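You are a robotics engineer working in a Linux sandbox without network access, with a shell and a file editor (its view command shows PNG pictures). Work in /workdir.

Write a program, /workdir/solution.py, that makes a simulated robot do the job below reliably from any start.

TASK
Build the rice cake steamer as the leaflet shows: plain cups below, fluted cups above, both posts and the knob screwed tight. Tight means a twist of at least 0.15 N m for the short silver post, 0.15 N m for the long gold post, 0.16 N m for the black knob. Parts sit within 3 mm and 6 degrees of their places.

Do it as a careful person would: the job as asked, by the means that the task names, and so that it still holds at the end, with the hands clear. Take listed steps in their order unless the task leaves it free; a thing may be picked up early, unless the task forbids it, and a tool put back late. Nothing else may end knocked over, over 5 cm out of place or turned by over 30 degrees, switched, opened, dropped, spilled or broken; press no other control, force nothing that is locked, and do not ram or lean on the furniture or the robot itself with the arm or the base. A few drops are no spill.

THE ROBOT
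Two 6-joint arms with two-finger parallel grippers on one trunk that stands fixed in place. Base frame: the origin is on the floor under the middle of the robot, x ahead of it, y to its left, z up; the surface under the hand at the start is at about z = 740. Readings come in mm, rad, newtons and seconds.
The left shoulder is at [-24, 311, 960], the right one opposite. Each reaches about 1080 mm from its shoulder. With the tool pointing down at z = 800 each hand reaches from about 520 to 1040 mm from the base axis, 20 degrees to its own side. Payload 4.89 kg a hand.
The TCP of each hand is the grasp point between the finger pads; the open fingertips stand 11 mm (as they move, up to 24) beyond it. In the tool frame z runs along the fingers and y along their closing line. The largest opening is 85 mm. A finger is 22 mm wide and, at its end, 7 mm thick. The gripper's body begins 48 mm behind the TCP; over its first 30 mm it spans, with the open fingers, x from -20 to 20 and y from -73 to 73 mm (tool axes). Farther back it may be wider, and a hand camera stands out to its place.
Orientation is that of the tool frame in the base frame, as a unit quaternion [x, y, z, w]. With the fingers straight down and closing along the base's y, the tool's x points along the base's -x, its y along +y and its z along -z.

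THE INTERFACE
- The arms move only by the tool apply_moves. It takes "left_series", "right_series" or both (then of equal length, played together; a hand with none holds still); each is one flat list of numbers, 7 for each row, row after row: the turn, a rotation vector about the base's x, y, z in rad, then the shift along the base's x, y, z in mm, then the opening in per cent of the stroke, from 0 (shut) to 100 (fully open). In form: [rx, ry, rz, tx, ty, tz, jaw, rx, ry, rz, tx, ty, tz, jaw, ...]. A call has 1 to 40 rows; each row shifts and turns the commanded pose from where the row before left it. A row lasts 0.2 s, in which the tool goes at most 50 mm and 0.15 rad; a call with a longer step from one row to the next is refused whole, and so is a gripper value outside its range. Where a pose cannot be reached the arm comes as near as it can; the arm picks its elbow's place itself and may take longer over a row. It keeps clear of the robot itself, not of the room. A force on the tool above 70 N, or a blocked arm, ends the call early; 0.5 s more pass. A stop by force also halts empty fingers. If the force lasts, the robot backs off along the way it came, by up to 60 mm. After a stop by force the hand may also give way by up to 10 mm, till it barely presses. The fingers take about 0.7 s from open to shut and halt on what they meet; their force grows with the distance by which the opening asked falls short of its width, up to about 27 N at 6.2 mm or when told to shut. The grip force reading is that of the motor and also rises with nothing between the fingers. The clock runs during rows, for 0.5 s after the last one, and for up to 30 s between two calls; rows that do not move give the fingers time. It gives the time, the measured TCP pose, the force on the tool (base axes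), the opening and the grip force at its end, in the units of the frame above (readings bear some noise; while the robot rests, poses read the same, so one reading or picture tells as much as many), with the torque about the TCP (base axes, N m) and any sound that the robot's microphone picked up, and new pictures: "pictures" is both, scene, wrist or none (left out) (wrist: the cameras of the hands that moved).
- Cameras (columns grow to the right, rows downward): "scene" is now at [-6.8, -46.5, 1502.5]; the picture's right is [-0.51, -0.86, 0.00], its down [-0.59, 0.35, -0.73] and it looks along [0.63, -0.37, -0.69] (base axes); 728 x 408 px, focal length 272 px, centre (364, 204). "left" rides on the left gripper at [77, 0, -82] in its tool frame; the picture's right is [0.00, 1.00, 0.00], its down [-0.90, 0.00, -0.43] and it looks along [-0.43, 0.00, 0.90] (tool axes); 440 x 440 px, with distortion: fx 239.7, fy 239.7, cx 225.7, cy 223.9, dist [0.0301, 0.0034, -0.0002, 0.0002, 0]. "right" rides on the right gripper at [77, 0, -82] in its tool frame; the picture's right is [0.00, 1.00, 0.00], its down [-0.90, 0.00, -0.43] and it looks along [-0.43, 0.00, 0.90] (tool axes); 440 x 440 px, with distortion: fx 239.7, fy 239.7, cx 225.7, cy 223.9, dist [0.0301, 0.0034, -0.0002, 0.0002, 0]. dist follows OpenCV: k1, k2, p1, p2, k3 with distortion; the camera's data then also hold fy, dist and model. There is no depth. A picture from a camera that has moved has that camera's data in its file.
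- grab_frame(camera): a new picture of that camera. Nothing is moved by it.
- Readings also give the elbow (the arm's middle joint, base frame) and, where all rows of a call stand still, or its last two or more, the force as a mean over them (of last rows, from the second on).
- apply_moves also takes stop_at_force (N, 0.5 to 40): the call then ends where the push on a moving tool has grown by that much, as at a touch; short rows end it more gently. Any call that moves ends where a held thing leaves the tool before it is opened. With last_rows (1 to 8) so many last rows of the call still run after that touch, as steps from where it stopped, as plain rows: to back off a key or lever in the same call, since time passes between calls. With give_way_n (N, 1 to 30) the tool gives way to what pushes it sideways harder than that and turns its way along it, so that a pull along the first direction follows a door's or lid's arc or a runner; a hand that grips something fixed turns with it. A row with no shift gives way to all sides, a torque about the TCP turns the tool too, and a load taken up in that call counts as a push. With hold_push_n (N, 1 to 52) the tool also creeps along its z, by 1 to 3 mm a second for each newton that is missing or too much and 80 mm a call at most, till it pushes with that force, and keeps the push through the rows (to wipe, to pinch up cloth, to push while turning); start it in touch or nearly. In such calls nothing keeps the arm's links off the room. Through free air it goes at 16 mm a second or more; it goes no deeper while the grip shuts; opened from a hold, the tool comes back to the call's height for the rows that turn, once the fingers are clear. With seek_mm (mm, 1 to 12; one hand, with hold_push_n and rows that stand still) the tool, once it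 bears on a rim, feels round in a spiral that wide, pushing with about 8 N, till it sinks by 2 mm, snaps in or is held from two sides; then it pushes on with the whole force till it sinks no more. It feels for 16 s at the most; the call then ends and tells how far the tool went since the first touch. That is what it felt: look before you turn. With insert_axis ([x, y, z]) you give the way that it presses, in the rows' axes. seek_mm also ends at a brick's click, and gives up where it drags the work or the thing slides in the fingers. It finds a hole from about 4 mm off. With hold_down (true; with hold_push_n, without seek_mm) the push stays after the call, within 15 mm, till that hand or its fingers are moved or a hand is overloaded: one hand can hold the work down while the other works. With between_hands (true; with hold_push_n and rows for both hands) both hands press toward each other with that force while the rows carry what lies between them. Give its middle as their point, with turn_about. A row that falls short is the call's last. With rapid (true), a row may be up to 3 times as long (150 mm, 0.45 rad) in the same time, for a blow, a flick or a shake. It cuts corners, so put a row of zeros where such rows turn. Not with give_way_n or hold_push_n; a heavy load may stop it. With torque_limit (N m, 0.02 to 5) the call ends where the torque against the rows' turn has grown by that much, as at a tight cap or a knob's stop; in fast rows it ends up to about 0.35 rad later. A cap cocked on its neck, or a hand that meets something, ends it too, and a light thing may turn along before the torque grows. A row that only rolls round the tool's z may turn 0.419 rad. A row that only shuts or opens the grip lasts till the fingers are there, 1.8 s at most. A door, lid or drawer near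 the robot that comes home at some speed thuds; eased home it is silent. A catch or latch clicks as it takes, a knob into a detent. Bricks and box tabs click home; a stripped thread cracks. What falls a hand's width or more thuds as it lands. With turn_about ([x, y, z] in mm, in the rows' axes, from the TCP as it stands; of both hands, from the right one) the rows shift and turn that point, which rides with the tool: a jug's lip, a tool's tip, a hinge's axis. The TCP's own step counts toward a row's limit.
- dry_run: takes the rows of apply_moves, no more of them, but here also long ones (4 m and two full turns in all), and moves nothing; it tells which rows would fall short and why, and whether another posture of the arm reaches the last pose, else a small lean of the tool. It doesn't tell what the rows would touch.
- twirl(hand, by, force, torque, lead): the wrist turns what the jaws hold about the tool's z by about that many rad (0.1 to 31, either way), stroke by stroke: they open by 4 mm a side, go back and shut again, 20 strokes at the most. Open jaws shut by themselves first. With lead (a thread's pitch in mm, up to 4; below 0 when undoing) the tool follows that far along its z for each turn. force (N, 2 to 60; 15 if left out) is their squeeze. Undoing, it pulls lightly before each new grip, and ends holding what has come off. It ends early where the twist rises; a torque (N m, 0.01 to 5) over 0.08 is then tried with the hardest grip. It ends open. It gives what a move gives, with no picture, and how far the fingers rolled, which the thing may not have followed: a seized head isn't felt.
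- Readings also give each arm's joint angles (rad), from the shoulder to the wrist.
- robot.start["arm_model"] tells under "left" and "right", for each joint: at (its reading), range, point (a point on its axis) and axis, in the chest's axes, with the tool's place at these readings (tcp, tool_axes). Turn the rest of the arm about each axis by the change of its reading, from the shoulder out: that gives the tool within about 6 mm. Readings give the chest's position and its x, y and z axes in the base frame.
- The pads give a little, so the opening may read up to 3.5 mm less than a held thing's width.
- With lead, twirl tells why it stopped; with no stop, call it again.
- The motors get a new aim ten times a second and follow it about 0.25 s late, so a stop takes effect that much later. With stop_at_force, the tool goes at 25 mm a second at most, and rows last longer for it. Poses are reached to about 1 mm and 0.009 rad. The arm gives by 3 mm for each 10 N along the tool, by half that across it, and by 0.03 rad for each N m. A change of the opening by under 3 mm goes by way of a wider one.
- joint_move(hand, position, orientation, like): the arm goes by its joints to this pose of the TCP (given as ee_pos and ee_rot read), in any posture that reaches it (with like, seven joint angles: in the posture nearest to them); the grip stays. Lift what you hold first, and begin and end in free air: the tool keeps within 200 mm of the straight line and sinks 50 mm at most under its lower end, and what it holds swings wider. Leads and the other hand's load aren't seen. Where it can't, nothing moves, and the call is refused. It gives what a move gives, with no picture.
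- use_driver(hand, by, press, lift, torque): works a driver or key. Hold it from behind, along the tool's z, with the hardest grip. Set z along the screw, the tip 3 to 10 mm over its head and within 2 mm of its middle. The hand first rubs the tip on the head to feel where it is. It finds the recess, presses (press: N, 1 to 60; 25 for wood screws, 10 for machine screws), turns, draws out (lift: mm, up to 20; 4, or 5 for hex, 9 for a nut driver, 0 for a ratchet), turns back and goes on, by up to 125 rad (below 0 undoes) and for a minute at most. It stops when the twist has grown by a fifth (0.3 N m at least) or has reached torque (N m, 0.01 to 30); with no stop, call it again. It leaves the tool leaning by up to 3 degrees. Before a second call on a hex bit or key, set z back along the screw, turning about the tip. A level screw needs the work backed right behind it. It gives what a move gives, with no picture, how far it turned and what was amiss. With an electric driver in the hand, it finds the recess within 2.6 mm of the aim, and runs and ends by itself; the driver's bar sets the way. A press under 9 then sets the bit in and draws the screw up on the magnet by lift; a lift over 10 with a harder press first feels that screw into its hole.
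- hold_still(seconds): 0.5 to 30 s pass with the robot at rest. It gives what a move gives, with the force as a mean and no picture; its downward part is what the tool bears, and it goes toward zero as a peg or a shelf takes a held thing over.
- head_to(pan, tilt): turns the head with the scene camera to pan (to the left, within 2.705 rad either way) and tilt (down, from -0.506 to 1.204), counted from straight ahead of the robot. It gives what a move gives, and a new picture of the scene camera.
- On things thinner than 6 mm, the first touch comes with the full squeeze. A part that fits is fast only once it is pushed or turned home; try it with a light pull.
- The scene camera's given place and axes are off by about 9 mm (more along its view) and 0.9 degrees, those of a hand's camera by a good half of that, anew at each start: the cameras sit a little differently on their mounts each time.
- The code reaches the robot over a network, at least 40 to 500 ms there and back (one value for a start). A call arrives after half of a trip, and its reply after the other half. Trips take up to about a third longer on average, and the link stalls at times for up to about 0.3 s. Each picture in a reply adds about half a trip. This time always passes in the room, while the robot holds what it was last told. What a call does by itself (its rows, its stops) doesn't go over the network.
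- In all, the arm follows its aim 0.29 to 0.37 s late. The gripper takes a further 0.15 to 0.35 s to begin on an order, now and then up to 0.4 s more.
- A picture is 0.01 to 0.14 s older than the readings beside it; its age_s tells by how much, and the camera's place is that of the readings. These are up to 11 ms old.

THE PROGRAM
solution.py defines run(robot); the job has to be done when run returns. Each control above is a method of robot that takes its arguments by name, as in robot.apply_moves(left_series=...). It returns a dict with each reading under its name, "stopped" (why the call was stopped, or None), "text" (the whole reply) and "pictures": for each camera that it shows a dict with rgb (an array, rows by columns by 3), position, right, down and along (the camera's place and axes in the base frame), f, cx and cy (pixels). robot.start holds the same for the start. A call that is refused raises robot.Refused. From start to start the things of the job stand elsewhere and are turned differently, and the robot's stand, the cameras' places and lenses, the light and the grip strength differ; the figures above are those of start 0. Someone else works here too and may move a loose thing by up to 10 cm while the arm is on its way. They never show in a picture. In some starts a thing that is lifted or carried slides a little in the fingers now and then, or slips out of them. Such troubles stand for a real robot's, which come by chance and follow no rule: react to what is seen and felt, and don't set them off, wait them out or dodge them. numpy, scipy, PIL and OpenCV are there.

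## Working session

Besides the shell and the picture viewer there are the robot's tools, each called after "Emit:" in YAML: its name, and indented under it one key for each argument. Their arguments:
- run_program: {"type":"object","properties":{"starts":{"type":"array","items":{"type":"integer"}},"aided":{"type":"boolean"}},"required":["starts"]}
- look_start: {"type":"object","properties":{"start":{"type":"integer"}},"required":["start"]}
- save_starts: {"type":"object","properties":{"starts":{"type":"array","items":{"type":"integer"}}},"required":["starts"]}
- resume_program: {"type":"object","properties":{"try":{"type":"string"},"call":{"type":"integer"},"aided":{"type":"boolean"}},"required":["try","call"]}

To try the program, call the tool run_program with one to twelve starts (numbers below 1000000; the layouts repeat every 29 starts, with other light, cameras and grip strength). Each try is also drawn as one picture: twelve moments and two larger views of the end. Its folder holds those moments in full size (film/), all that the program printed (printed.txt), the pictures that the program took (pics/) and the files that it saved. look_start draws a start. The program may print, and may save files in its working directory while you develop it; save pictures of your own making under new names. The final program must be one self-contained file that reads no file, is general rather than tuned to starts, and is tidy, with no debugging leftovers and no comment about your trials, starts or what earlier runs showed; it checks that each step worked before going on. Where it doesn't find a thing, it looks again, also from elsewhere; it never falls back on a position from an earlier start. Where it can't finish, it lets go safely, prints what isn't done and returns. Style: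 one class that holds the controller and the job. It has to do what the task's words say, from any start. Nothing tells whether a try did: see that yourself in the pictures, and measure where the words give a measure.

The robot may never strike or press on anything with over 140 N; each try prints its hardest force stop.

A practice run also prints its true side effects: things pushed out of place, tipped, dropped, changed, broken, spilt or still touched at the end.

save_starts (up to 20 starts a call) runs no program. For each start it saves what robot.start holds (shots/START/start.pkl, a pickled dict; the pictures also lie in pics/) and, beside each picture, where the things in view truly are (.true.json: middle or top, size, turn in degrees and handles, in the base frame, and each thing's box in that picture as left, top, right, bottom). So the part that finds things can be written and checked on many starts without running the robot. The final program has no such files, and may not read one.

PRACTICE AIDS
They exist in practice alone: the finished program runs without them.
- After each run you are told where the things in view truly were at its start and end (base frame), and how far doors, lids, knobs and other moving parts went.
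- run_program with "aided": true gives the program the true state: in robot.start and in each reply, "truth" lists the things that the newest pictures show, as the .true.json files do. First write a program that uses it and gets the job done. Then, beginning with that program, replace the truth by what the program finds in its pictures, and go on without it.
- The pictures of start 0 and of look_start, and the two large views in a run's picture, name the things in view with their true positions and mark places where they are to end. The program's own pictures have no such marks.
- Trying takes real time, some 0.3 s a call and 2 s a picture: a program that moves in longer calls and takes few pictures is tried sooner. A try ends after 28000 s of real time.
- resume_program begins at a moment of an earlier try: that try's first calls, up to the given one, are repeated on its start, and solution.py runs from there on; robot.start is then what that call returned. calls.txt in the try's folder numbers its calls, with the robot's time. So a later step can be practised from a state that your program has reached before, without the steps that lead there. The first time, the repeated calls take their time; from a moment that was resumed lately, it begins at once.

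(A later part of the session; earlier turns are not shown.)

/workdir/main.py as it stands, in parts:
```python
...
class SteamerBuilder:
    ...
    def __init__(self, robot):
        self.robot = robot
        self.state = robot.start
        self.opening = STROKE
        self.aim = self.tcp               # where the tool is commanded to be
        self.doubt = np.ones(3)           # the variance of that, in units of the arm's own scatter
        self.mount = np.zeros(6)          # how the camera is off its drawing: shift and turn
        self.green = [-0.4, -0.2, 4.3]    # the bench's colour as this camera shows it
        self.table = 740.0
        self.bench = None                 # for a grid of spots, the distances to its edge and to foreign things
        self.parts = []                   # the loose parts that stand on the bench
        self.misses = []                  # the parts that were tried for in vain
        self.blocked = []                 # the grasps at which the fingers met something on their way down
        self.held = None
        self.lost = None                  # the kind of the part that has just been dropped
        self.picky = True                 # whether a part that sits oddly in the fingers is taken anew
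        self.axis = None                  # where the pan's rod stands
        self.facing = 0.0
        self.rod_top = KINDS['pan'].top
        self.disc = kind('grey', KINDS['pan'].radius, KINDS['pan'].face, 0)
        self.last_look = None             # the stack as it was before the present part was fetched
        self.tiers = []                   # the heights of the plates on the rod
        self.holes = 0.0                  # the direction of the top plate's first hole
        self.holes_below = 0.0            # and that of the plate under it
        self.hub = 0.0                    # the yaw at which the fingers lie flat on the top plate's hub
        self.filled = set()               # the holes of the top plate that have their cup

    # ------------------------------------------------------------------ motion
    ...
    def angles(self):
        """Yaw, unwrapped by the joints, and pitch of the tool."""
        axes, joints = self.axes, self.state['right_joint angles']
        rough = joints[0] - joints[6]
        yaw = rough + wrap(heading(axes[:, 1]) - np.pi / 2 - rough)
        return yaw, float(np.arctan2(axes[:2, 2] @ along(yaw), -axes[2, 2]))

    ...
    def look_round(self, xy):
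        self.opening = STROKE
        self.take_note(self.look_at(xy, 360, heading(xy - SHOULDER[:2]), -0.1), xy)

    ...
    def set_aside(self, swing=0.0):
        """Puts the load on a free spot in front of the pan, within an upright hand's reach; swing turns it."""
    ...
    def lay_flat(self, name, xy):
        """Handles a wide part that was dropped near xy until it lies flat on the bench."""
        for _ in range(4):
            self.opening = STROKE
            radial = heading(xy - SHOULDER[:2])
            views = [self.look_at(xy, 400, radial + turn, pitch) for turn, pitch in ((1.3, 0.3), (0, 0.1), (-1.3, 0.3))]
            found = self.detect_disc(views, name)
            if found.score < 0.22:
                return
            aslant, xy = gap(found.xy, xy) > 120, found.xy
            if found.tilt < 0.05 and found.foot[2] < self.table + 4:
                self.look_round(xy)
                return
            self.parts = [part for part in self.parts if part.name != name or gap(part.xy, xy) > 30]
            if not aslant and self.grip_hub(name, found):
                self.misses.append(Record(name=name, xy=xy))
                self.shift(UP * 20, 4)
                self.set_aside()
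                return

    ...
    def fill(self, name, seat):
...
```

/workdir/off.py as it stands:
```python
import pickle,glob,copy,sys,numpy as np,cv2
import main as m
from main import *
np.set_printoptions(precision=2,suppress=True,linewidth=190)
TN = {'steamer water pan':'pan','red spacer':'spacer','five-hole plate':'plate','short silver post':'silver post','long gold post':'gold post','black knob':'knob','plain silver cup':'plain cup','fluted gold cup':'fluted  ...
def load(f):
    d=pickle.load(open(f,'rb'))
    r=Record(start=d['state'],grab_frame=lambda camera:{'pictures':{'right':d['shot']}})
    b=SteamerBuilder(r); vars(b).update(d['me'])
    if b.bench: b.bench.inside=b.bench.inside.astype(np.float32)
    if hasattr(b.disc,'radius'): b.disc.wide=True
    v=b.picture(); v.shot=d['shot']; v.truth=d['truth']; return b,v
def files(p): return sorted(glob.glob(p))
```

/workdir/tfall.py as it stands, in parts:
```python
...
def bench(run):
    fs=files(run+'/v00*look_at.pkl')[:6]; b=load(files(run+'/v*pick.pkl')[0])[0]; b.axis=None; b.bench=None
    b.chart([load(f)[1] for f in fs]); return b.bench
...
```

```bash
cd /workdir && sed -n 1150,1460p main.py; cat dev.py exp7.py
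```

```text
    def check_pan(self):
        before = self.axis
        self.find_stack()
        if gap(self.axis, before) > 5:
            raise RuntimeError('the pan has been moved')

    def bring_over(self, xy, yaw):
        """Carries the load to just above a spot of the stack, and makes sure that neither has shifted."""
        self.travel(np.append(xy, self.safe_height([xy])), yaw, 0.0)
        view = self.picture()
        self.check_hold(view)
        if self.picky and not KINDS[self.held.name].wide:    # a wide part hides the stack, and has to feel for it
            found = self.fit_rings(view, self.beside_load(view), [(self.disc.radius, self.disc.face, 1)],
                                   np.append(self.axis, self.table), x=2, y=2)
            if found.support < 0.6 or gap(found.origin, self.axis) > 3:
                raise RuntimeError('the pan has been moved')

    def radial_yaw(self, xy):
        """The yaw at which the fingers clear the rod from a spot on the stack."""
        return self.facing + wrap(heading(xy - self.axis) - self.facing, np.pi)

    def find_stray(self, name, earlier):
        """Where a dropped part has changed the look of the stack since an earlier view, if it has."""
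        shape, images, free = KINDS[name], [], 1.0
        for view in (earlier, self.find_stack()):
            grid = level_grid(view.axis, self.table + max(self.tiers, default=0) + min(shape.face, 25), 110, 1.0)
            pixels = self.project(view, grid)
            images.append(self.sample(np.log(cv2.GaussianBlur(view.rgb, (0, 0), 1.0) + 15), pixels))
            free = free * self.sample(self.unhidden(view), pixels)
        before, after = images[0], images[1] - np.median(images[1] - images[0])
        change = np.maximum(after - cv2.dilate(before, None), cv2.erode(before, None) - after).max(-1)
        score = local_mean((free * ramp(change, 0.03, 0.1)).astype(np.float32), free, annulus(0, shape.radius + 1, 1.0))
        score *= np.abs(np.linalg.norm(grid[..., :2] - self.axis, axis=-1) - 49) < 27
        return grid[score > 0.9 * score.max()].mean(0)[:2] if score.max() > 0.25 else None

    def pluck(self, name, xy):
        """Takes what lies at a spot of the stack and puts it on the bench; tells whether there was anything."""
        shape, floor = KINDS[name], self.table + max(self.tiers, default=2)
        place = np.append(xy, floor + tip_length(shape.width) + 3)
        self.opening = min(max(shape.width, shape.top) + 18, STROKE)
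        self.travel(place + 50 * UP, self.radial_yaw(xy), 0.0)
        if self.close_at(place, shape.width) < 15:
            self.let_go(50)
            return False
        self.take_hold(name, UP * max(self.tcp[2] - floor, shape.grasp + 8), 0.0)
        self.shift(UP * 20, 4)
        self.set_aside()
        return True

    def foot(self):
        return self.tcp + self.axes @ self.held.foot

    def above(self, height):
        return self.foot()[2] - self.table - height

    def hold_over(self, xy, height, yaw):
        """Brings the foot of the load to a point over the stack: first across, then down."""
        point, lean = np.append(xy, self.table + height), self.held.lean
        place = point - attitude(yaw, lean) @ self.held.foot
        self.move((np.append(place[:2], self.aim[2]), yaw, lean), (place, yaw, lean))
        if gap(self.foot(), point) > 1.3:
            self.shift(0.75 * (point - self.foot()) * [1, 1, 0])

    def lower(self, height, beyond):
        """Lowers the load until it bears; returns how far it then is above the height."""
        self.shift(-UP * (self.above(height) + beyond), 2, stop_at_force=3)
        return self.above(height)

    def put_on_rod(self, name, seat):
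        """Fetches a part and passes its bore over the rod, down to its seat or the start of its thread."""
        if name == 'gold post':    # it will clamp the upper plate
            self.line_up()
        else:
            self.find_stack()
        self.fetch(name)
        self.bring_over(self.axis, self.facing)
        yaw, seat = self.facing, seat + KINDS[name].thread
        if name == 'plate' and self.tiers:
            yaw += wrap(self.holes + PLATE_DRAG - self.held.turn - yaw, PITCH)
        self.hold_over(self.axis, self.rod_top + 5 - KINDS[name].mouth, yaw)
        self.lower(seat, 6)
        for reach in (3, 5, 4):
            before = self.above(seat)
            if before > 3:
                self.play([STILL] * 5, hold_push_n=6)
                if self.above(seat) > max(3, before - 3):
                    self.play([STILL] * 3, hold_push_n=7, seek_mm=reach)
                elif self.above(seat) > 3:
                    self.lower(seat, 6)
        if not -2.3 < self.above(seat) < 3:
            if name == 'knob':    # it may have been picked up on its side or upturned
                self.withdraw()
                self.stand_up(name, self.parts.pop().xy)
            raise RuntimeError(f'the {name} does not go down on the rod')

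    def slide_on(self, name, seat):
        self.persist(self.put_on_rod, name, seat)
        if name == 'cover' or self.tiers:
            self.disc.radius, self.disc.face = KINDS[name].radius, seat + KINDS[name].face
        if name == 'plate':
            self.hub = self.angles[0]
            self.holes_below, self.holes = self.holes, self.hub + self.held.turn
            self.tiers.append(seat + KINDS[name].face)
        self.let_go(self.table + self.rod_top + 35 - self.tcp[2])

    def line_up(self):
        """Turns the upper plate by its hub, so that its holes will end up above those of the lower one."""
        shape = KINDS['plate']
        self.find_holes()
        for _ in range(3):
            turn = wrap(self.holes_below + PLATE_DRAG - self.holes, PITCH)
            if abs(turn) < 0.03:
                return
            place = np.append(self.axis, self.table + self.tiers[-1] - shape.face + shape.grasp + 4)
            self.opening = shape.width + 12
            self.travel(place + 30 * UP, self.hub, 0.0)
            self.close_at(place, shape.width)
            self.roll(turn, 0.05)
            self.hub, self.holes = self.hub + turn, self.holes + turn
            self.let_go(30)
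            self.find_holes()

    def regrip(self, name, height):
        """Opens, winds the wrist back by whole flats of the part, and shuts again at this height."""
        shape = KINDS[name]
        flat = 2 * np.pi / shape.facets
        self.grip(shape.width + 10)
        self.roll(flat * int((self.state['right_joint angles'][6] + ROLL_RANGE) / flat), 0.41,
                  self.table + height + shape.grasp - self.aim[2])
        return abs(self.grip(0) - shape.width) < 4

    def tighten(self, name, seat):
        """Runs the part down its thread, then turns it in small steps; tells whether it came tight.

        The downward push keeps the pan from turning along.
        """
        run = 2 * np.pi * KINDS[name].thread
        firm = TWIST if name == 'silver post' else 0.1    # it is not to give when those above it are tightened
        turned, twists, hindered = 0.0, [0.0], False
        while turned < run + 4 * np.pi and len(twists) < 150:
            wrist, before = self.state['right_joint angles'][6], self.angles[0]
            strained = sum(twist > 0.12 for twist in twists)
            if twists[-1] >= TWIST and np.sort(twists)[-2] >= firm or strained > 24:
                return np.mean(np.sort(twists)[-2:]) > 0.165
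            if wrist > ROLL_RANGE - 0.2 or self.tcp[2] < self.table + seat + KINDS[name].grasp - 4.5:
                if not self.regrip(name, seat + max(0, run - turned) / (2 * np.pi)):
                    return False
                continue
            if turned < run - 0.55 and not hindered:
                hindered = bool(self.roll(-min(ROLL_RANGE - wrist, run - 0.4 - turned), 0.3, hold_push_n=5, torque_limit=0.14))
            else:
                self.roll(-0.05 if twists[-1] > 0.07 else -0.12, 0.12, hold_push_n=9 + strained / 4, hold_down=True)
                twists.append(self.state['right_wrist_torque'][2])
                hindered = len(twists) < 4 or max(twists[-3:]) > 0.07
            turned += before - self.angles[0]
        return False

    def run_down(self, name, seat):
        """Puts a part on the rod and screws it down; tells whether it came tight."""
        self.put_on_rod(name, seat)
        load, self.held = self.held, None    # the fingers open between the strokes
        if self.tighten(name, seat):
            return True
        if self.shift(UP * 15, 2, stop_at_force=5):    # a part on its thread resists a light pull
            return self.tighten(name, seat)
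        self.held = load
        raise RuntimeError(f'the {name} has missed its thread')

    def screw_on(self, name, seat):
        tight = self.persist(self.run_down, name, seat)
        self.rod_top = seat + KINDS[name].top
        self.let_go(self.table + self.rod_top + 35 - self.tcp[2])
        if not tight:
            raise RuntimeError(f'the {name} does not come tight')

    # ------------------------------------------------------------------ the cups

    def find_holes(self):
        """Measures where the top plate is and, from the small holes between the large ones, its turn."""
        view = self.find_stack()
        turns = self.holes + np.radians(np.arange(-36, 36, 0.5))
        spots = (DOTS * np.exp(1j * turns)[:, None])[..., None] + np.append(0, 4.2 * np.exp(1j * np.arange(8) * np.pi / 4))
        points = np.stack([spots.real, spots.imag, np.full(spots.shape, self.tiers[-1])], -1) + np.append(self.axis, self.table)
        pixels = self.project(view, points).reshape(len(turns), -1, 2)
        light = self.sample(np.log(cv2.GaussianBlur(view.rgb.mean(2), (0, 0), 0.8) + 10), pixels).reshape(spots.shape)
        free = self.sample(self.unhidden(view), pixels).reshape(spots.shape).min(-1)
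        score = (np.clip(np.sort(light[..., 1:], -1)[..., 1] - light[..., 0], 0, 0.3) * free).sum(1)
        if score.max() < 0.5:
            raise RuntimeError('the holes of the plate are not to be seen')
        self.holes = np.average(turns, weights=np.maximum(score - 0.7 * score.max(), 0))

    def hole(self, index):
        return self.axis + HOLE_CIRCLE * along(self.holes + index * PITCH)

    def place_cup(self, name, seat):
        """Puts a cup into the farthest empty hole, so that no cup is carried over another."""
        empty = set(range(5)) - self.filled
        if not empty:
            return
        self.find_holes()
        self.fetch(name)
        index = max(empty, key=lambda i: gap(self.hole(i), self.tcp))
        xy = self.hole(index)
        yaw = self.radial_yaw(xy)
        self.bring_over(xy, yaw)
        self.hold_over(xy, self.tiers[-1] + 4, yaw)
        for _ in range(3):
            if self.lower(seat, 0.5) < 2.5:
                break
            self.shift(np.append(xy - self.foot()[:2], 3))
        else:
            raise RuntimeError(f'the {name} does not go into its hole')
        self.filled.add(index)
        self.let_go(25)

    def press_home(self, xy):
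        """Presses lightly on the rim of a cup, which levels it; tells how far above its place the rim was felt."""
        self.opening = 35
        place = np.append(xy, self.table + self.tiers[-1] + CUP_RIM + tip_length(self.opening))
        self.travel(place + 36 * UP, self.radial_yaw(xy), 0.0)
        self.shift(place - 9 * UP - self.aim, 2, stop_at_force=8)
        height = self.tcp[2] - place[2]
        self.shift(UP * 12, 6)
        return height

    def inspect(self, name):
        """Feels which holes have a cup in them, and takes out cups that sit badly."""
        self.find_holes()
        self.filled = set()
        for index in range(5):
            height = self.press_home(self.hole(index))
            if height > 3:
                self.pluck(name, self.hole(index))
            elif height > -5.5:
                self.filled.add(index)

    def fill(self, name, seat):
        self.filled = set()
        for _ in range(12):
            self.persist(self.place_cup, name, seat, tidy=lambda: self.inspect(name))
            if len(self.filled) == 5:
                self.persist(self.inspect, name)
            if len(self.filled) == 5:
                return
        raise RuntimeError(f'the {name}s do not stay in their holes')

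    # ------------------------------------------------------------------ the job

    def withdraw(self):
        """Lifts the hand clear and puts down what it holds."""
        for _ in range(2):    # a move ends early where a load has just left the fingers
            if not self.shift(UP * max(0, self.safe_height([self.tcp])[0] - self.tcp[2]), 8):
                break
        if self.held:
            self.set_aside()

    def recover(self, name, spot):
        """Looks for a part that was dropped near a spot, and clears it off the stack or off other parts."""
        if KINDS[name].wide:
            self.lay_flat(name, spot)
            return
        earlier = self.last_look
        for _ in range(3):
            stray = self.find_stray(name, earlier)
            if stray is None:
                self.look_round(spot)
            if stray is None or self.pluck(name, stray):
                return

    def persist(self, step, *arguments, tidy=None):
        """Does a step; after a setback it clears up and tries again."""
        for attempt in range(6):
            self.picky = attempt < 3
            try:
                if attempt:
                    spot, lost, self.lost = self.tcp[:2], self.lost, None
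                    self.withdraw()
                    if lost:
                        self.recover(lost, spot)
                    if tidy:
                        tidy()
                return step(*arguments)
            except (RuntimeError, self.robot.Refused) as trouble:
                print(f'Setback: {trouble}.')
        raise RuntimeError('the setbacks do not end')

    def build(self):
        steps = list(STEPS)
        try:
            self.prepare()
            while steps:
                name, seat = steps[0]
                action = self.fill if 'cup' in name else self.screw_on if KINDS[name].thread else self.slide_on
                action(name, seat)
                steps.pop(0)
            print('The steamer is built.')
        except (RuntimeError, LookupError, self.robot.Refused) as trouble:
            print(f'Given up: {trouble}. Not done: {", ".join(name for name, _ in steps)}.')
        try:
            self.withdraw()
            self.opening = STROKE
            self.shift(UP * 60)
        except (RuntimeError, self.robot.Refused) as trouble:
            print(f'The hand is not clear: {trouble}.')


def run(robot):
    SteamerBuilder(robot).build()

import pickle, sys, traceback
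np.set_printoptions(precision=1, suppress=True, linewidth=200)
TN = {'steamer water pan':'pan','red spacer':'spacer','five-hole plate':'plate','short silver post':'silver post','long gold post':'gold post','black knob':'knob','plain silver cup':'plain cup','fluted gold cup':'fluted cup','cone drip cover':'cover'}
def caller(k):
    f = sys._getframe(k); out = []
    while f and len(out) < 2:
        if f.f_code.co_name not in ('play', 'wrapped', '<genexpr>', '<listcomp>'): out.append(f.f_code.co_name)
        f = f.f_back
    return out
class Spy:
    def __init__(s, r, log): s.r = r; s.start = r.start; s.Refused = r.Refused; s.n = 0; s.log = log; s.truth = []
    def __getattr__(s, name):
        def f(**kw):
            out = getattr(s.r, name)(**kw); s.n += 1; s.last = out
            if name == 'grab_frame': s.truth = out.get('truth', [])
            else:
                extra = [l[:130] for l in out['text'].split('\n') if l and not l.startswith(('left_', 'right_', 'chest', 'head', 'clock', 'right joints', 'left joints'))]
                s.log.write(f"  #{s.n} t={out['clock']} {'<'.join(caller(2))} rows={len(kw.get('right_series', []))//7} {({k: v for k, v in kw.items() if 'series' not in k}) or ''} p={out['right_ee_pos']} F={out['right_wrist_force']} Tz={out['right_wrist_torque'][2]} w={out['right_width']} g={out['right_gripper_force']} q7={out['right_joint angles'][6]} {extra or ''}\n"); s.log.flush()
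            return out
        return f
class Dev(SteamerBuilder):
    def __init__(s, robot):
        s.log = open('log.txt', 'w'); super().__init__(Spy(robot, s.log))
    def note(s, *a):
        s.log.write(f'{s.robot.n} ' + ' '.join(f'{x:.2f}' if isinstance(x, (float, np.floating)) else str(x) for x in a) + '\n'); s.log.flush()
    def true(s, name, near):
        T = [t for t in s.robot.truth if TN.get(t['name']) == name]
        return min(T, key=lambda t: np.linalg.norm(np.subtract(t['centre'][:len(near)], near))) if T else None
    def picture(s):
        v = super().picture(); tag = caller(2)[0]
        st = {k: x for k, x in vars(s).items() if k not in ('robot', 'log', 'state', 'bench', 'last_look')}
        if s.bench: st['bench'] = Record(inside=np.minimum(s.bench.inside, 255).astype(np.uint8), room=np.minimum(getattr(s.bench, 'room', 0), 255).astype(np.uint8))
        pickle.dump(dict(shot=s.robot.last['pictures']['right'], state={k: x for k, x in s.state.items() if k != 'pictures'}, truth=s.robot.truth, me=st), open(f'v{s.robot.n:04d}_{tag}.pkl', 'wb'))
        return v
    def fit_rings(s, view, mask, rings, origin, *a, **k):
        r = super().fit_rings(view, mask, rings, origin, *a, **k); tag = caller(2)[0]; extra = []
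        if tag == 'check_hold':
            t = s.true(s.held.name, s.tcp)
            extra = [s.held.name, 'tilt', np.degrees(r.tilt)] + (['true', abs(t['tilt'] - abs(np.degrees(s.angles[1])))] if t else [])
        if tag == 'find_stack':
            t = s.true('pan', origin); extra = ['err', r.origin[:2] - t['centre'][:2]] if t else []
        s.note('fit', tag, r.support, 'd', float(np.linalg.norm(r.origin - origin)), 'grow', float(r.grow), *extra); return r
    def measure(s, view, name, xy):
        r = super().measure(view, name, xy); t = s.true(name, xy)
        s.note('measure', name, xy, *(['NONE', t and t['centre']] if r is None else ['err', r - t['centre'][:2]] if t else [r])); return r
    def calibrate(s, xy):
        r = super().calibrate(xy); s.note('calib', r, s.table, s.mount[:3], s.mount[3:] * 1000); return r
    def chart(s, *a):
        super().chart(*a); s.note('chart', [(p.name, *map(int, p.xy), round(float(p.score), 2)) for p in s.parts])
    def find_holes(s):
        old = s.holes; v = super().find_holes(); t = s.true('plate', [*s.axis, 745 + s.tiers[-1]])
        s.note('holes', np.degrees(s.holes - old), np.degrees(wrap(np.radians(t['yaw'] + 18) - s.holes, PITCH)) if t else ''); return v
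    def lower(s, *a):
        r = super().lower(*a); s.note('lower', s.held.name, r); return r
    def detect_fallen(s, *a):
        r = super().detect_fallen(*a); t = s.true(a[1], r.xy) if r.score else None
        s.note('FALLEN', a[1], *([r.way, float(r.score), np.degrees(r.direction), r.xy] if r.score else []), *(['true', t['centre'], t['tilt']] if t else [])); return r
    def detect_disc(s, views, name):
        r = super().detect_disc(views, name); sh = KINDS[name]
        if r.score:
            c = r.foot + sh.top / 2 * np.append(np.sin(r.tilt) * along(r.downhill), np.cos(r.tilt)); t = s.true(name, c)
            s.note('DISC', name, float(r.score), c, 'tilt', np.degrees(r.tilt), 'dir', np.degrees(r.downhill), *(['true', t['centre'], t['tilt']] if t else []))
        return r
    def grip_hub(s, *a):
        r = super().grip_hub(*a); s.note('HUB', r, s.state['right_width']); return r
    def plan_rescue(s, *a):
        r = super().plan_rescue(*a); s.note('PLAN', *([r.yaw, float(r.pitch), float(r.merit)] if r else [None])); return r
    def set_aside(s, *a):
        s.note('ASIDE', s.held.name, s.held.lean); super().set_aside(*a); s.note('at', s.parts[-1].xy)
    def press_home(s, xy):
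        r = super().press_home(xy); s.note('press', r); return r
    def pluck(s, *a):
        s.note('TAKEOUT', *a); r = super().pluck(*a); s.note('TAKEOUT', r); return r
    def find_stray(s, name, e):
        r = super().find_stray(name, e); t = s.true(name, r) if r is not None else None
        s.note('STRAY', name, r, *(['true', t['centre'], t['tilt']] if t else [])); return r
    def withdraw(s):
        s.note('WITHDRAW'); s.picture(); super().withdraw()
    def tighten(s, name, seat):
        s.tw, s.turned = [], 0.0; r = super().tighten(name, seat); s.note('TIGHT' if r else 'NOT TIGHT', name, s.turned, 'z', s.tcp[2] - s.table - seat - KINDS[name].grasp, s.tw); return r
    def roll(s, angle, *a, **k):
        b = s.angles[0]; r = super().roll(angle, *a, **k)
        if 'hold_push_n' in k: s.turned += b - s.angles[0]
        if 'hold_down' in k: s.tw.append(int(round(100 * s.state['right_wrist_torque'][2])))
        elif r: s.tw.append('stop')
        return r
def run(robot):
    d = Dev(robot)
    try: d.build(); d.find_stack()
    except Exception: print(traceback.format_exc()[-900:])

class Exp(Dev):
    """Drops each wide part a few times on its way over the stack."""
    todo = None; fresh = False
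    def slide_on(s, name, seat):
        s.rng = np.random.default_rng(int(abs(s.axis[0]) * 100 + seat))
        for k in range(3 if KINDS[name].wide else 0):
            s.picky = True; s.note('ROUND', name, k)
            try:
                s.find_stack(); s.fetch(name); s.fresh = True; s.limit = s.rng.uniform(0, 130) + 3
                s.bring_over(s.axis, s.facing)
            except RuntimeError as e:
                s.fresh = False; spot, lost, s.lost = s.tcp[:2], s.lost, None
                try:
                    s.withdraw()
                    if lost: s.recover(lost, spot)
                except RuntimeError as e2: s.note('TROUBLE', e2); s.withdraw()
            else: s.fresh = False; s.withdraw()
        super().slide_on(name, seat)
    def play(s, rows, **k):
        if not s.fresh or not s.held or len(rows) < 7: return super().play(rows, **k)
        path = s.aim + np.cumsum(np.array(rows)[:, 3:], 0); inside = np.flatnonzero(np.linalg.norm(path[:, :2] - s.axis, axis=1) < s.limit)
        if not len(inside): return super().play(rows, **k)
        n = max(0, inside[0] - 1); rows = [*rows, *[STILL] * 5]
        s.fresh = False; jaw = 100 * (s.held.width + 7) / STROKE; name = s.held.name
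        s.state = s.robot.apply_moves(right_series=[float(v) for i, r in enumerate(rows[:n + 5]) for v in (*r, jaw if i >= n else 0)])
        s.follow(rows[:n + 5], {}); s.robot.hold_still(seconds=1.5); s.picture()
        w = [(*map(int, t['centre']), round(t['tilt']), 'R', int(gap(t['centre'], s.axis))) for t in s.robot.truth if TN.get(t['name']) == name]
        s.note('DROPPED', name, f'row {n}/{len(rows)} R', gap(path[n], s.axis), 'now', [x for x in w if x[3] > 4 or x[5] < 200])
        return super().play([STILL])
def run(robot):
    d = Exp(robot)
    try: d.build(); d.find_stack()
    except Exception: print(traceback.format_exc()[-900:])
```

```bash
cd /workdir && cp main.py main_v8.py && python - <<'EOF'
s = open('main.py').read()
def rep(a, b):
    global s
    assert s.count(a) == 1, (a, s.count(a))
    s = s.replace(a, b)
rep('''        self.filled = set()               # the holes of the top plate that have their cup
''', '''        self.cups = None                  # the kind and seat of the top plate's cups
        self.filled = set()               # the holes of the top plate that have their cup
''')
rep('''        """Handles a wide part that was dropped near xy until it lies flat on the bench."""''',
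    '''        """Handles a wide part that was dropped near xy; tells whether it then lies flat on the bench."""''')
rep('''            if found.score < 0.22:
                return
''', '''            if found.score < 0.22:
                break
''')
rep('''                self.look_round(xy)
                return
''', '''                self.look_round(xy)
                return True
''')
rep('''                self.set_aside()
                return

    def rescue''', '''                self.set_aside()
                return True
        return False

    def rescue''')
rep('''            self.hub = self.angles[0]
''', '''            self.hub, self.filled = self.angles[0], set()
''')
rep('''    def fill(self, name, seat):
        self.filled = set()
''', '''    def fill(self, name, seat):
        """Sees to it that each hole of the top plate has its cup, sitting level."""
        self.cups = name, seat
''')
rep('''            self.lay_flat(name, spot)
            return
''', '''            if self.lay_flat(name, spot) and self.filled:    # its fall may have tipped the cups
                self.fill(*self.cups)
            return
''')
open('main.py', 'w').write(s)
EOF
awk 'length > 125 {print FILENAME": "FNR": "length}' main.py; python -m pyflakes main.py 2>&1 | head; cat main.py dev.py exp7.py > solution.py; python -c "import ast;ast.parse(open('solution.py').read())"; cat tilts.py verify.py rel.py; ls runs | tail -8
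```

```text
main.py: 995: 135
main.py: 1112: 134
main.py: 1302: 127
main.py: 1335: 128
python3.13: No module named pyflakes
from off import *
for run in sys.argv[1:]:
    print('==',run); out=[]; last=None
    for f in files(run+'/v*.pkl'):
        d=pickle.load(open(f,'rb')); ax=d['me']['axis']
        if ax is None or not ('find_stack' in f or 'bring_over' in f or 'travel' in f or 'move' in f): continue
        T=[t for t in d['truth'] if t['name'] in TN and 'cup' in t['name'] and gap(t['centre'],ax)<75 and t['centre'][2]<835]
        if not T: continue
        s=''.join(c+','.join(str(t['tilt']) for t in sorted([t for t in T if t['name'][0]==c],key=lambda t:heading(np.subtract(t['centre'][:2],ax)))) for c in 'pf')
        if s!=last: out.append(f.split('/v')[-1][:9]+' '+s)
        last=s
    print(' | '.join(out))
from off import *
for run in sys.argv[1:]:
    cups={}; last={}
    for f in files(run+'/v*.pkl'):
        d=pickle.load(open(f,'rb')); me=d['me']; ax=me['axis']
        if ax is None or me['held'] is not None: continue
        T=[t for t in d['truth'] if t['name'] in TN and gap(t['centre'],ax)<75]
        pl=[t for t in T if TN[t['name']]=='plate']
        for t in T:
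            n=TN[t['name']]
            if 'cup' in n:
                z=775 if n[0]=='p' else 825
                p=min(pl,key=lambda p:abs(p['centre'][2]-z-5),default=None)
                if p is None or abs(p['centre'][2]-z-5)>4: continue
                a=heading(np.subtract(t['centre'],p['centre']))-np.radians(p['yaw']+18); k=int(np.round(a/PITCH))%5
                off=gap(t['centre'],np.array(p['centre'][:2])+52*along(np.radians(p['yaw']+18)+k*PITCH))
                cups[n[0],k]=(round(off,1),int(t['centre'][2]-z),round(t['tilt']))
            else: last[n+('2' if n=='plate' and t['centre'][2]>800 else '')]=(int(t['centre'][2]),round(t['tilt']))
    a=np.array(list(cups.values()))
    print(run[5:],len(cups),'cups off<=',a[:,0].max(),'dz',a[:,1].min(),a[:,1].max(),'tilt<=',a[:,2].max(),' '.join(f'{k[:4]}{v}' for k,v in last.items()).replace(' ',''))
from off import *
def yaws(d):
    ax=d['me']['axis']
    if ax is None: return None
    T=[t for t in d['truth'] if t['name'] in TN and gap(t['centre'],ax)<15]
    g=lambda n,z:next((t['yaw'] for t in T if TN[t['name']]==n and abs(t['centre'][2]-z)<4),np.nan)
    return g('pan',770),g('plate',780),g('silver post',819),g('plate',830)
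w=lambda a,p=72:(a+p/2)%p-p/2
for run in sys.argv[1:]:
    L=open(run+'/log.txt').read().split('\n')
    tg=[l for l in L if 'TIGHT gold' in l]
    if not tg: continue
    n=int(tg[-1].split()[0]); rows=[]
    for f in files(run+'/v*.pkl'):
        k=int(f.split('/v')[-1][:4]); d=pickle.load(open(f,'rb')); y=yaws(d)
        if y and not np.isnan(y[1]) and not np.isnan(y[3]): rows.append((k,*y))
    rows=np.array(rows); a=rows[rows[:,0]<n]; b=rows[rows[:,0]>n]
    if not len(a) or not len(b): continue
    a,b,c=a[-1],b[0],rows[-1]
    print(run[5:].ljust(12),'rel before',w(a[4]-a[2]),'after',w(b[4]-b[2]),'end',w(c[4]-c[2]),'| moved pan,low,post,up',w(b[1:]-a[1:],360),'knob',w(c[1:]-b[1:],360),'steps',tg[-1].count(','))
032_start3
032_start35
032_start46
032_start48
032_start51
033_start2
033_start21
033_start9
```

Emit:
run_program:
  starts: [2,21]
  aided: true

```text
start 2: the program ran to its end; ended at 1471 s after 669 calls; force stops 0; side effects: none; picture: runs/034_start2/film.png
truly, at the start (base frame, mm): steamer water pan middle [767.0, -534.0, 770.0], turned -135.0 degrees; red spacer middle [825.0, -368.0, 752.0], turned -131.0 degrees; five-hole plate middle [933.0, -417.0, 748.0], turned -135.0 degrees; plain silver cup middle [575.0, -432.0, 753.0], turned -99.0 degrees; plain silver cup middle [655.0, -403.0, 753.0], turned -58.0 degrees; plain silver cup middle [485.0, -649.0, 753.0], turned 39.0 degrees; plain silver cup middle [565.0, -852.0, 753.0], turned 171.0 degrees; plain silver cup middle [546.0, -569.0, 753.0], turned 126.0 degrees; five-hole plate middle [884.0, -226.0, 748.0], turned -110.0 degrees; fluted gold cup middle [617.0, -491.0, 753.0], turned 142.0 degrees; fluted gold cup middle [427.0, -725.0, 753.0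], turned 75.0 degrees; fluted gold cup middle [484.0, -501.0, 753.0], turned 135.0 degrees; fluted gold cup middle [446.0, -590.0, 753.0], turned -123.0 degrees; fluted gold cup middle [326.0, -671.0, 753.0], turned 84.0 degrees; cone drip cover middle [626.0, -704.0, 759.0], turned 135.0 degrees; short silver post middle [783.0, -340.0, 771.0], turned 15.0 degrees
truly, at the end (base frame, mm): steamer water pan middle [831.0, -379.0, 781.0], turned 171.0 degrees; red spacer middle [859.0, -233.0, 752.0], turned -57.0 degrees; five-hole plate middle [712.0, -532.0, 748.0], turned 13.0 degrees; plain silver cup middle [575.0, -432.0, 753.0], turned -99.0 degrees; plain silver cup middle [655.0, -403.0, 753.0], turned -58.0 degrees; plain silver cup middle [565.0, -852.0, 753.0], turned 171.0 degrees; five-hole plate middle [772.0, -236.0, 748.0], turned 95.0 degrees; fluted gold cup middle [612.0, -489.0, 753.0], turned 140.0 degrees; fluted gold cup middle [427.0, -725.0, 753.0], turned 75.0 degrees; fluted gold cup middle [326.0, -671.0, 753.0], turned 84.0 degrees; cone drip cover middle [626.0, -704.0, 759.0], turned 135.0 degrees; short silver post middle [735.0, -323.0, 751.0], turned 75.0 degrees; long gold post middle [613.0, -344.0, 776.0], turned -132.0 degrees; black knob middle [674.0, -323.0, 752.0], turned -107.0 degrees; leaflet middle [927.0, -698.0, 873.0], turned -135.0 degrees; carrying handle middle [1110.0, -247.0, 778.0], turned -135.0 degrees
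Setback: the plate slipped out of the fingers.
Setback: the pan has been moved.
Setback: the pan has been moved.
Setback: the pan has been moved.
Setback: the plate slipped out of the fingers.
Setback: the plate does not go down on the rod.
Given up: the setbacks do not end. Not done: plate, silver post, plain cup, plate, gold post, fluted cup, cover, knob.

start 21: the program ran to its end; ended at 2139 s after 889 calls; force stops 0; side effects: none; picture: runs/034_start21/film.png
truly, at the start (base frame, mm): steamer water pan middle [776.0, -461.0, 770.0], turned -132.0 degrees; red spacer middle [528.0, -431.0, 752.0], turned -53.0 degrees; five-hole plate middle [946.0, -330.0, 748.0], turned -136.0 degrees; plain silver cup middle [606.0, -343.0, 753.0], turned 25.0 degrees; plain silver cup middle [636.0, -265.0, 753.0], turned 20.0 degrees; plain silver cup middle [472.0, -456.0, 753.0], turned 152.0 degrees; plain silver cup middle [466.0, -578.0, 753.0], turned 147.0 degrees; plain silver cup middle [338.0, -606.0, 753.0], turned 83.0 degrees; five-hole plate middle [873.0, -105.0, 748.0], turned -33.0 degrees; fluted gold cup middle [818.0, -287.0, 753.0], turned 122.0 degrees; fluted gold cup middle [587.0, -469.0, 753.0], turned -61.0 degrees; fluted gold cup middle [421.0, -738.0, 753.0], turned -170.0 degrees; fluted gold cup middle [542.0, -523.0, 753.0], turned -137.0 degrees; fluted gold cup middle [511.0, -772.0, 753.0], turned 142.0 degrees; cone drip cover middle [621.0, -637.0, 759.0], turned 135.0 degrees; short silver post middle [793.0, -224.0, 771.0], turned 42.0 degrees
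truly, at the end (base frame, mm): steamer water pan middle [788.0, -468.0, 770.0], turned -135.0 degrees; five-hole plate middle [788.0, -468.0, 780.0], turned -141.0 degrees; plain silver cup middle [760.0, -511.0, 773.0], turned 117.0 degrees; plain silver cup middle [738.0, -454.0, 775.0], turned 38.0 degrees; plain silver cup middle [785.0, -416.0, 773.0], turned 93.0 degrees; five-hole plate middle [788.0, -468.0, 830.0], turned -67.0 degrees; fluted gold cup middle [762.0, -513.0, 823.0], turned 29.0 degrees; fluted gold cup middle [737.0, -457.0, 823.0], turned 167.0 degrees; cone drip cover middle [788.0, -469.0, 879.0], turned 142.0 degrees; long gold post middle [788.0, -468.0, 874.0], turned -151.0 degrees; black knob middle [788.0, -468.0, 910.0], turned -93.0 degrees; leaflet middle [942.0, -611.0, 873.0], turned -135.0 degrees
truly, parts that move: mailer left inner wall turns from 90 (shut) to 0 (open) degrees: -0 at the start, -0 to -0 on the way, -0 at the end
The steamer is built.
```

```bash
cd /workdir && cat show.py; grep -v '^  #' runs/034_start2/log.txt | grep -v 'fit measure' | cut -c1-190 | head -150; python tilts.py runs/034_start21 | tail -c 900
```

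```text
import sys,re,numpy as np
for d in sys.argv[1:]:
    print('==',d); out=[]
    for l in open(d+'/log.txt'):
        l=l.strip(); w=l.split()
        if l.startswith('#'):
            last=l[:22]
            if 'stopped' in l and 'force on the tool changed' not in l and 'torque grew' not in l or 'sound' in l or 'heard' in l: out.append(l[:40]+l[l.index('q7'):][:130]) if 'seek_mm' not in l else None
            if 'seek_mm' in l: out.append(w[0]+' seek '+(re.findall(r'touch: (\[.*?\])',l) or [l[-120:]])[0])
            continue
        if w[1]=='fit':
            if w[2]=='check_hold':
                t=float(w[w.index('tilt')+1]); tt=float(w[-1]) if 'true' in w else 0
                if float(w[3])<0.5 or float(w[5])>3.5 or t>3 or tt>3: out.append(l)
            elif w[2]=='find_stack':
                e=np.array(re.search(r'\[(.*)\]',l)[1].split(),float) if '[' in l else np.zeros(1)
                if float(w[3])<0.65 or float(w[5])>2 or np.abs(e).max()>1.5: out.append(l)
            elif w[2]=='measure':
                if float(w[3])<0.55: out.append(l)
            continue
        if w[1]=='measure':
            m=re.match(r'.*err \[(.*)\]',l)
            if m and np.abs(np.array(m[1].split(),float)).max()<1.3 or l.count('[')==2 and 'err' not in l and 'NONE' not in l: continue
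        if w[1]=='holes' and (len(w)<4 or abs(float(w[3]))<1.3) and abs(float(w[2]))<1.5: continue
        if w[1]=='lower' and 'cup' in l and abs(float(w[-1]))<1.3: continue
        if w[1]=='chart': out.append(f'{w[0]} chart {l.count("(")}'); continue
        out.append(l[:200])
    print(' | '.join(out)); print('  end',last)
23 calib True 739.78 [-0.8  0.   3.7] [-1.4 12.4 -4.2]
23 chart [('plate', 934, -414, 0.99), ('cover', 628, -700, 0.98), ('pan', 768, -532, 0.98), ('plate', 884, -224, 0.98), ('plain cup', 656, -402, 0.99), ('silver post', 782, -338, 0.98), ('pl
25 fit find_stack 1.00 d 1.98 grow 0.21 err [0.7 0. ]
27 measure spacer [ 822. -366.] err [ 0.1 -0. ]
30 measure spacer [ 825.1 -368. ] err [ 0.1 -0.4]
34 fit check_hold 0.95 d 0.71 grow 0.00 spacer tilt 1.04 true 0.29
34 fit bring_over 0.98 d 0.50 grow 0.00
36 lower spacer 37.90
40 ROUND plate 0
42 fit find_stack 1.00 d 1.48 grow 0.13 err [ 0.2 -0. ]
44 measure plate [ 884. -226.] err [-0.2  0. ]
47 measure plate [ 883.8 -226. ] err [-0.  -0.3]
52 DROPPED plate row 11/20 R 23.21 now [(776, -490, 778, 3, 'R', 45)]
53 WITHDRAW
61 DISC plate 0.60 [ 774.1 -488.6  778.6] tilt 2.43 dir 130.98 true [776.0, -490.0, 778.0] 3
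64 HUB True 23.30
65 ASIDE plate -0.04
70 at [ 852. -236.]
70 ROUND plate 1
72 fit find_stack 1.00 d 0.27 grow 0.18 err [0.  0.2]
74 measure plate [ 854. -234.] err [-0.2  0.1]
77 measure plate [ 854.8 -233.9] err [-0.6 -0.5]
82 DROPPED plate row 9/19 R 55.21 now [(789, -446, 774, 20, 'R', 90)]
83 WITHDRAW
91 DISC plate 0.58 [ 788.7 -444.7  777. ] tilt 19.72 dir 79.48 true [789.0, -446.0, 774.0] 20
94 HUB True 23.80
95 ASIDE plate -0.34
100 at [ 852. -236.]
100 ROUND plate 2
102 fit find_stack 1.00 d 0.38 grow 0.14 err [ 0.2 -0.1]
104 measure plate [ 852. -234.] err [-0.2  0. ]
107 measure plate [ 852.8 -234. ] err [-0.3 -0.5]
112 DROPPED plate row 7/19 R 136.69 now [(811, -382, 762, 11, 'R', 158)]
113 WITHDRAW
121 DISC plate 0.50 [ 766.5 -534.3  752.4] tilt 3.63 dir -69.72 true [811.0, -382.0, 762.0] 11
124 HUB True 19.00
125 ASIDE plate 0.06
130 at [ 852. -236.]
132 fit find_stack 0.90 d 1.32 grow 0.26 err [0.3 0.2]
134 measure plate [ 852. -236.] err [ 42.6 145. ]
137 measure plate [ 853.6 -236. ] err [ 45.6 142.5]
141 fit find_stack 0.90 d 0.36 grow 0.24 err [ 0.1 -0.1]
145 measure plate [ 934. -416.] err [0.6 0. ]
148 measure plate [ 933.6 -417. ] err [ 0.5 -0.1]
151 WITHDRAW
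159 DISC plate 0.56 [ 753.5 -382.3  775.4] tilt 19.98 dir 158.16 true [755.0, -382.0, 774.0] 20
165 DISC plate 0.58 [ 755.2 -381.7  774.5] tilt 18.96 dir 157.66 true [755.0, -382.0, 774.0] 20
168 HUB True 22.60
169 ASIDE plate -0.33
174 at [ 764. -256.]
176 fit find_stack 0.89 d 0.53 grow 0.15 err [ 0.6 -0.1]
178 measure plate [ 764. -256.] err [ 5.2 -1.5]
184 fit find_stack 0.89 d 0.90 grow 0.24 err [-0.3 -0.1]
188 measure plate [ 764. -262.] err [ 2.2 -3. ]
194 fit find_stack 0.89 d 0.57 grow 0.14 err [0.1 0.3]
210 measure plate [ 876. -480.] NONE [873.0, -475.0, 767.0]
212 fit find_stack 0.89 d 0.82 grow 0.20 err [ 0.3 -0.5]
216 measure plate [ 762. -258.] NONE [763.0, -258.0, 759.0]
218 fit find_stack 0.89 d 0.35 grow 0.16 err [ 0.2 -0.1]
222 measure plate [ 872. -472.] NONE [873.0, -475.0, 767.0]
224 fit find_stack 0.89 d 0.28 grow 0.24 err [0.  0.1]
228 measure plate [ 872. -474.] NONE [873.0, -475.0, 767.0]
230 fit find_stack 0.89 d 0.12 grow 0.05 err [0.2 0.1]
244 DISC plate 0.60 [ 872.9 -472.3  766.9] tilt 12.90 dir 34.20 true [873.0, -475.0, 767.0] 14
250 DISC plate 0.67 [ 872.4 -474.9  768.9] tilt 13.62 dir 36.84 true [873.0, -475.0, 767.0] 14
253 HUB True 24.00
254 ASIDE plate 0.24
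259 at [ 868. -164.]
261 measure plate [ 868. -164.] err [ 5.2 -1.9]
267 fit find_stack 1.00 d 0.39 grow 0.12 err [0.5 0.2]
271 measure plate [ 764. -258.] err [5.7 1. ]
277 fit find_stack 1.00 d 0.57 grow 0.21 err [ 0.4 -0.3]
291 DISC plate 0.43 [ 769.8 -529.5  752.5] tilt 7.44 dir -13.39 true [763.0, -258.0, 759.0] 8
297 DISC plate 0.53 [ 767.4 -531.7  748. ] tilt 3.12 dir 42.31 true [763.0, -258.0, 759.0] 8
302 HUB False 16.20
308 DISC plate 0.47 [ 765.  -528.7  747. ] tilt 2.93 dir 52.38 true [763.0, -258.0, 759.0] 8
311 HUB True 24.50
312 ASIDE plate 0.05
317 at [ 828. -380.]
319 measure plate [ 828. -380.] err [  61.4 -125.6]
325 fit find_stack 0.00 d 5.21 grow -0.35 err [ -58.3 -151.3]
327 fit find_stack 0.49 d 3.12 grow 0.90 err [0.3 4.7]
329 fit find_stack 0.62 d 4.47 grow 1.65 err [-0.8  3.8]
329 WITHDRAW
333 fit find_stack 0.49 d 1.56 grow 0.63 err [0.2 5. ]
335 fit find_stack 0.47 d 6.15 grow 1.04 err [0.2 5.2]
337 fit find_stack 0.65 d 6.12 grow 1.75 err [-0.9  3.6]
339 measure plate [ 828. -380.] err [  61.  -126.1]
345 fit find_stack 0.49 d 2.37 grow 0.51 err [0.5 5.5]
347 fit find_stack 0.47 d 7.08 grow 0.61 err [0.5 5.8]
349 fit find_stack 0.68 d 4.83 grow 1.88 err [-0.8  4. ]
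363 DISC plate 0.50 [ 865.7 -162.6  762.5] tilt 10.48 dir 92.46 true [868.0, -164.0, 761.0] 10
369 DISC plate 0.62 [ 867.  -163.4  762.6] tilt 7.64 dir 95.79 true [868.0, -164.0, 761.0] 10
372 HUB True 23.60
373 ASIDE plate 0.13
378 at [ 692. -556.]
380 measure plate [ 692. -556.] err [ 5.5 -4.1]
386 fit find_stack 0.49 d 0.79 grow 1.43 err [-0.6  4.7]
388 fit find_stack 0.14 d 4.48 grow -3.25 err [-140.6 -184.4]
390 fit find_stack 0.67 d 2.29 grow 1.83 err [-1.   3.1]
394 measure plate [ 688. -552.] NONE [690.0, -556.0, 760.0]
396 fit find_stack 0.51 d 1.84 grow 1.39 err [-0.4  4.8]
398 fit find_stack 0.61 d 7.97 grow -13.41 err [-141.3 -174.2]
398 WITHDRAW
402 fit find_stack 0.69 d 0.94 grow -14.06 err [-142.2 -174. ]
404 measure plate [ 688. -552.] NONE [690.0, -556.0, 760.0]
406 fit find_stack 0.15 d 7.87 grow -21.14 err [-138.  -167.3]
408 fit find_stack 0.50 d 1.73 grow 0.99 err [0.2 4.7]
410 fit find_stack 0.68 d 4.92 grow 1.90 err [-0.9  2.8]
410 WITHDRAW
414 fit find_stack 0.47 d 2.40 grow 0.57 err [0.5 4.7]
416 fit find_stack 0.60 d 9.82 grow -14.50 err [-142.3 -173. ]
418 fit find_stack 0.68 d 3.71 grow 1.80 err [-0.6  3.3]
420 measure plate [ 688. -552.] NONE [690.0, -556.0, 760.0]
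422 fit find_stack 0.50 d 2.32 grow 1.03 err [0.9 5.1]
424 fit find_stack 0.53 d 8.17 grow -13.16 err [-141.4 -174.1]
426 fit find_stack 0.67 d 2.22 grow 1.78 err [-0.7  2.9]
440 DISC plate 0.61 [ 689.4 -554.6  760.1] tilt 6.90 dir -46.52 true [690.0, -556.0, 760.0] 9
446 DISC plate 0.67 [ 689.6 -554.8  762.5] tilt 8.06 dir -35.52 true [690.0, -556.0, 760.0] 9
449 HUB True 23.70
450 ASIDE plate 0.14
455 at [ 872. -164.]
457 measure plate [ 872. -164.] err [ 2.8 -4.4]
463 fit find_stack 0.53 d 1.89 grow 0.88 err [-0.2  4.7]
465 fit find_stack 0.51 d 6.92 grow 0.89 err [0.  5.2]
467 fit find_stack 0.65 d 4.83 grow 1.74 err [-0.7  3.3]
481 DISC plate 0.55 [ 871.2 -159.7  762.3] tilt 9.13 dir 112.59 true [872.0, -161.0, 762.0] 10
487 DISC plate 0.64 [ 872.  -161.5  763.3] tilt 9.11 dir 107.26 true [872.0, -161.0, 762.0] 10
490 HUB True 23.30
491 ASIDE plate -0.16
496 at [ 712. -516.]
498 measure plate [ 712. -516.] err [ 6.2 -3.8]
504 fit find_stack 0.50 d 1.95 grow 0.71 err [0.1 5. ]
506 fit find_stack 0.49 d 4.15 grow 0.58 err [0.4 5.3]
508 fit find_stack 0.68 d 1.43 grow 1.78 err [-0.5  2.7]
512 measure plate [ 708. -512.] NONE [709.0, -515.0, 760.0]
514 fit find_stack 0.50 d 2.69 grow 0.62 err [0.7 5.1]
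516 fit find_stack 0.49 d 3.96 grow 1.61 err [-0.8  4.6]
518 fit find_stack 0.64 d 3.43 grow 1.54 err [-0.2  3.2]
522 measure plate [ 708. -512.] NONE [709.0, -515.0, 760.0]
524 fit find_stack 0.50 d 2.12 grow 0.72 err [0.3 5.3]
526 fit find_stack 0.53 d 2.34 grow 1.01 err [-4.  -0.3]
528 fit find_stack 0.71 d 1.93 grow 1.96 err [-1.   2.9]
532 measure plate [ 706. -514.] NONE [709.0, -515.0, 760.0]
534 fit find_stack 0.49 d 2.83 grow 0.65 err [0.4 5.4]
536 fit find_stack 0.51 d 4.23 grow 0.80 err [0.5 4.9]
538 fit find_stack 0.69 d 2.00 grow 1.79 err [-0.5  2.9]
552 DISC plate 0.59 [ 709.2 -513.3  759.9] tilt 7.63 dir -17.90 true [709.0, -515.0, 760.0] 9
558 DISC plate 0.69 [ 708.8 -514.3  762. ] tilt 7.58 dir -18.09 true [709.0, -515.0, 760.0] 9
561 HUB True 23.20
== runs/034_start21
0246_find p0f | 0273_find p4,0f | 0288_find p4,0,1f | 0297_brin p4,1f | 0304_find p0,4,0,1f | 0319_find p0,4,0,1,1f | 0336_find p0,1,0,0,1f | 0346_move p0,1,2,0,1f | 0366_find p0,1,3,1,1f | 0383_find p1,1,0,1,1f | 0393_move p1,1,0,1,2f | 0436_find p0,1,0,1,2f | 0489_find p0,0,0,0,1f | 0572_find p0,0,0,1f0 | 0588_find p0,0,0,1f0,0 | 0604_find p0,0,0,1f0,0,1 | 0613_brin p0,0,0,1f0,1 | 0620_find p0,0,0,1f0,0,1,0 | 0636_find p0,0,0,1f2,0,0,1,0 | 0653_find p0,0,0,1f1,0,1,1,1 | 0663_move p0,0,0,1f1,0,1,1,2 | 0681_find p0,0,0,1f1,0,1,1,1 | 0759_find p0,0,0,1f1,0,0,0,0 | 0796_find p0,0,0,1f2,0,0,0,0 | 0813_find p0,0,0,1f0,1,0,0,0 | 0822_brin p0,0,0,1f0,1,0
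```

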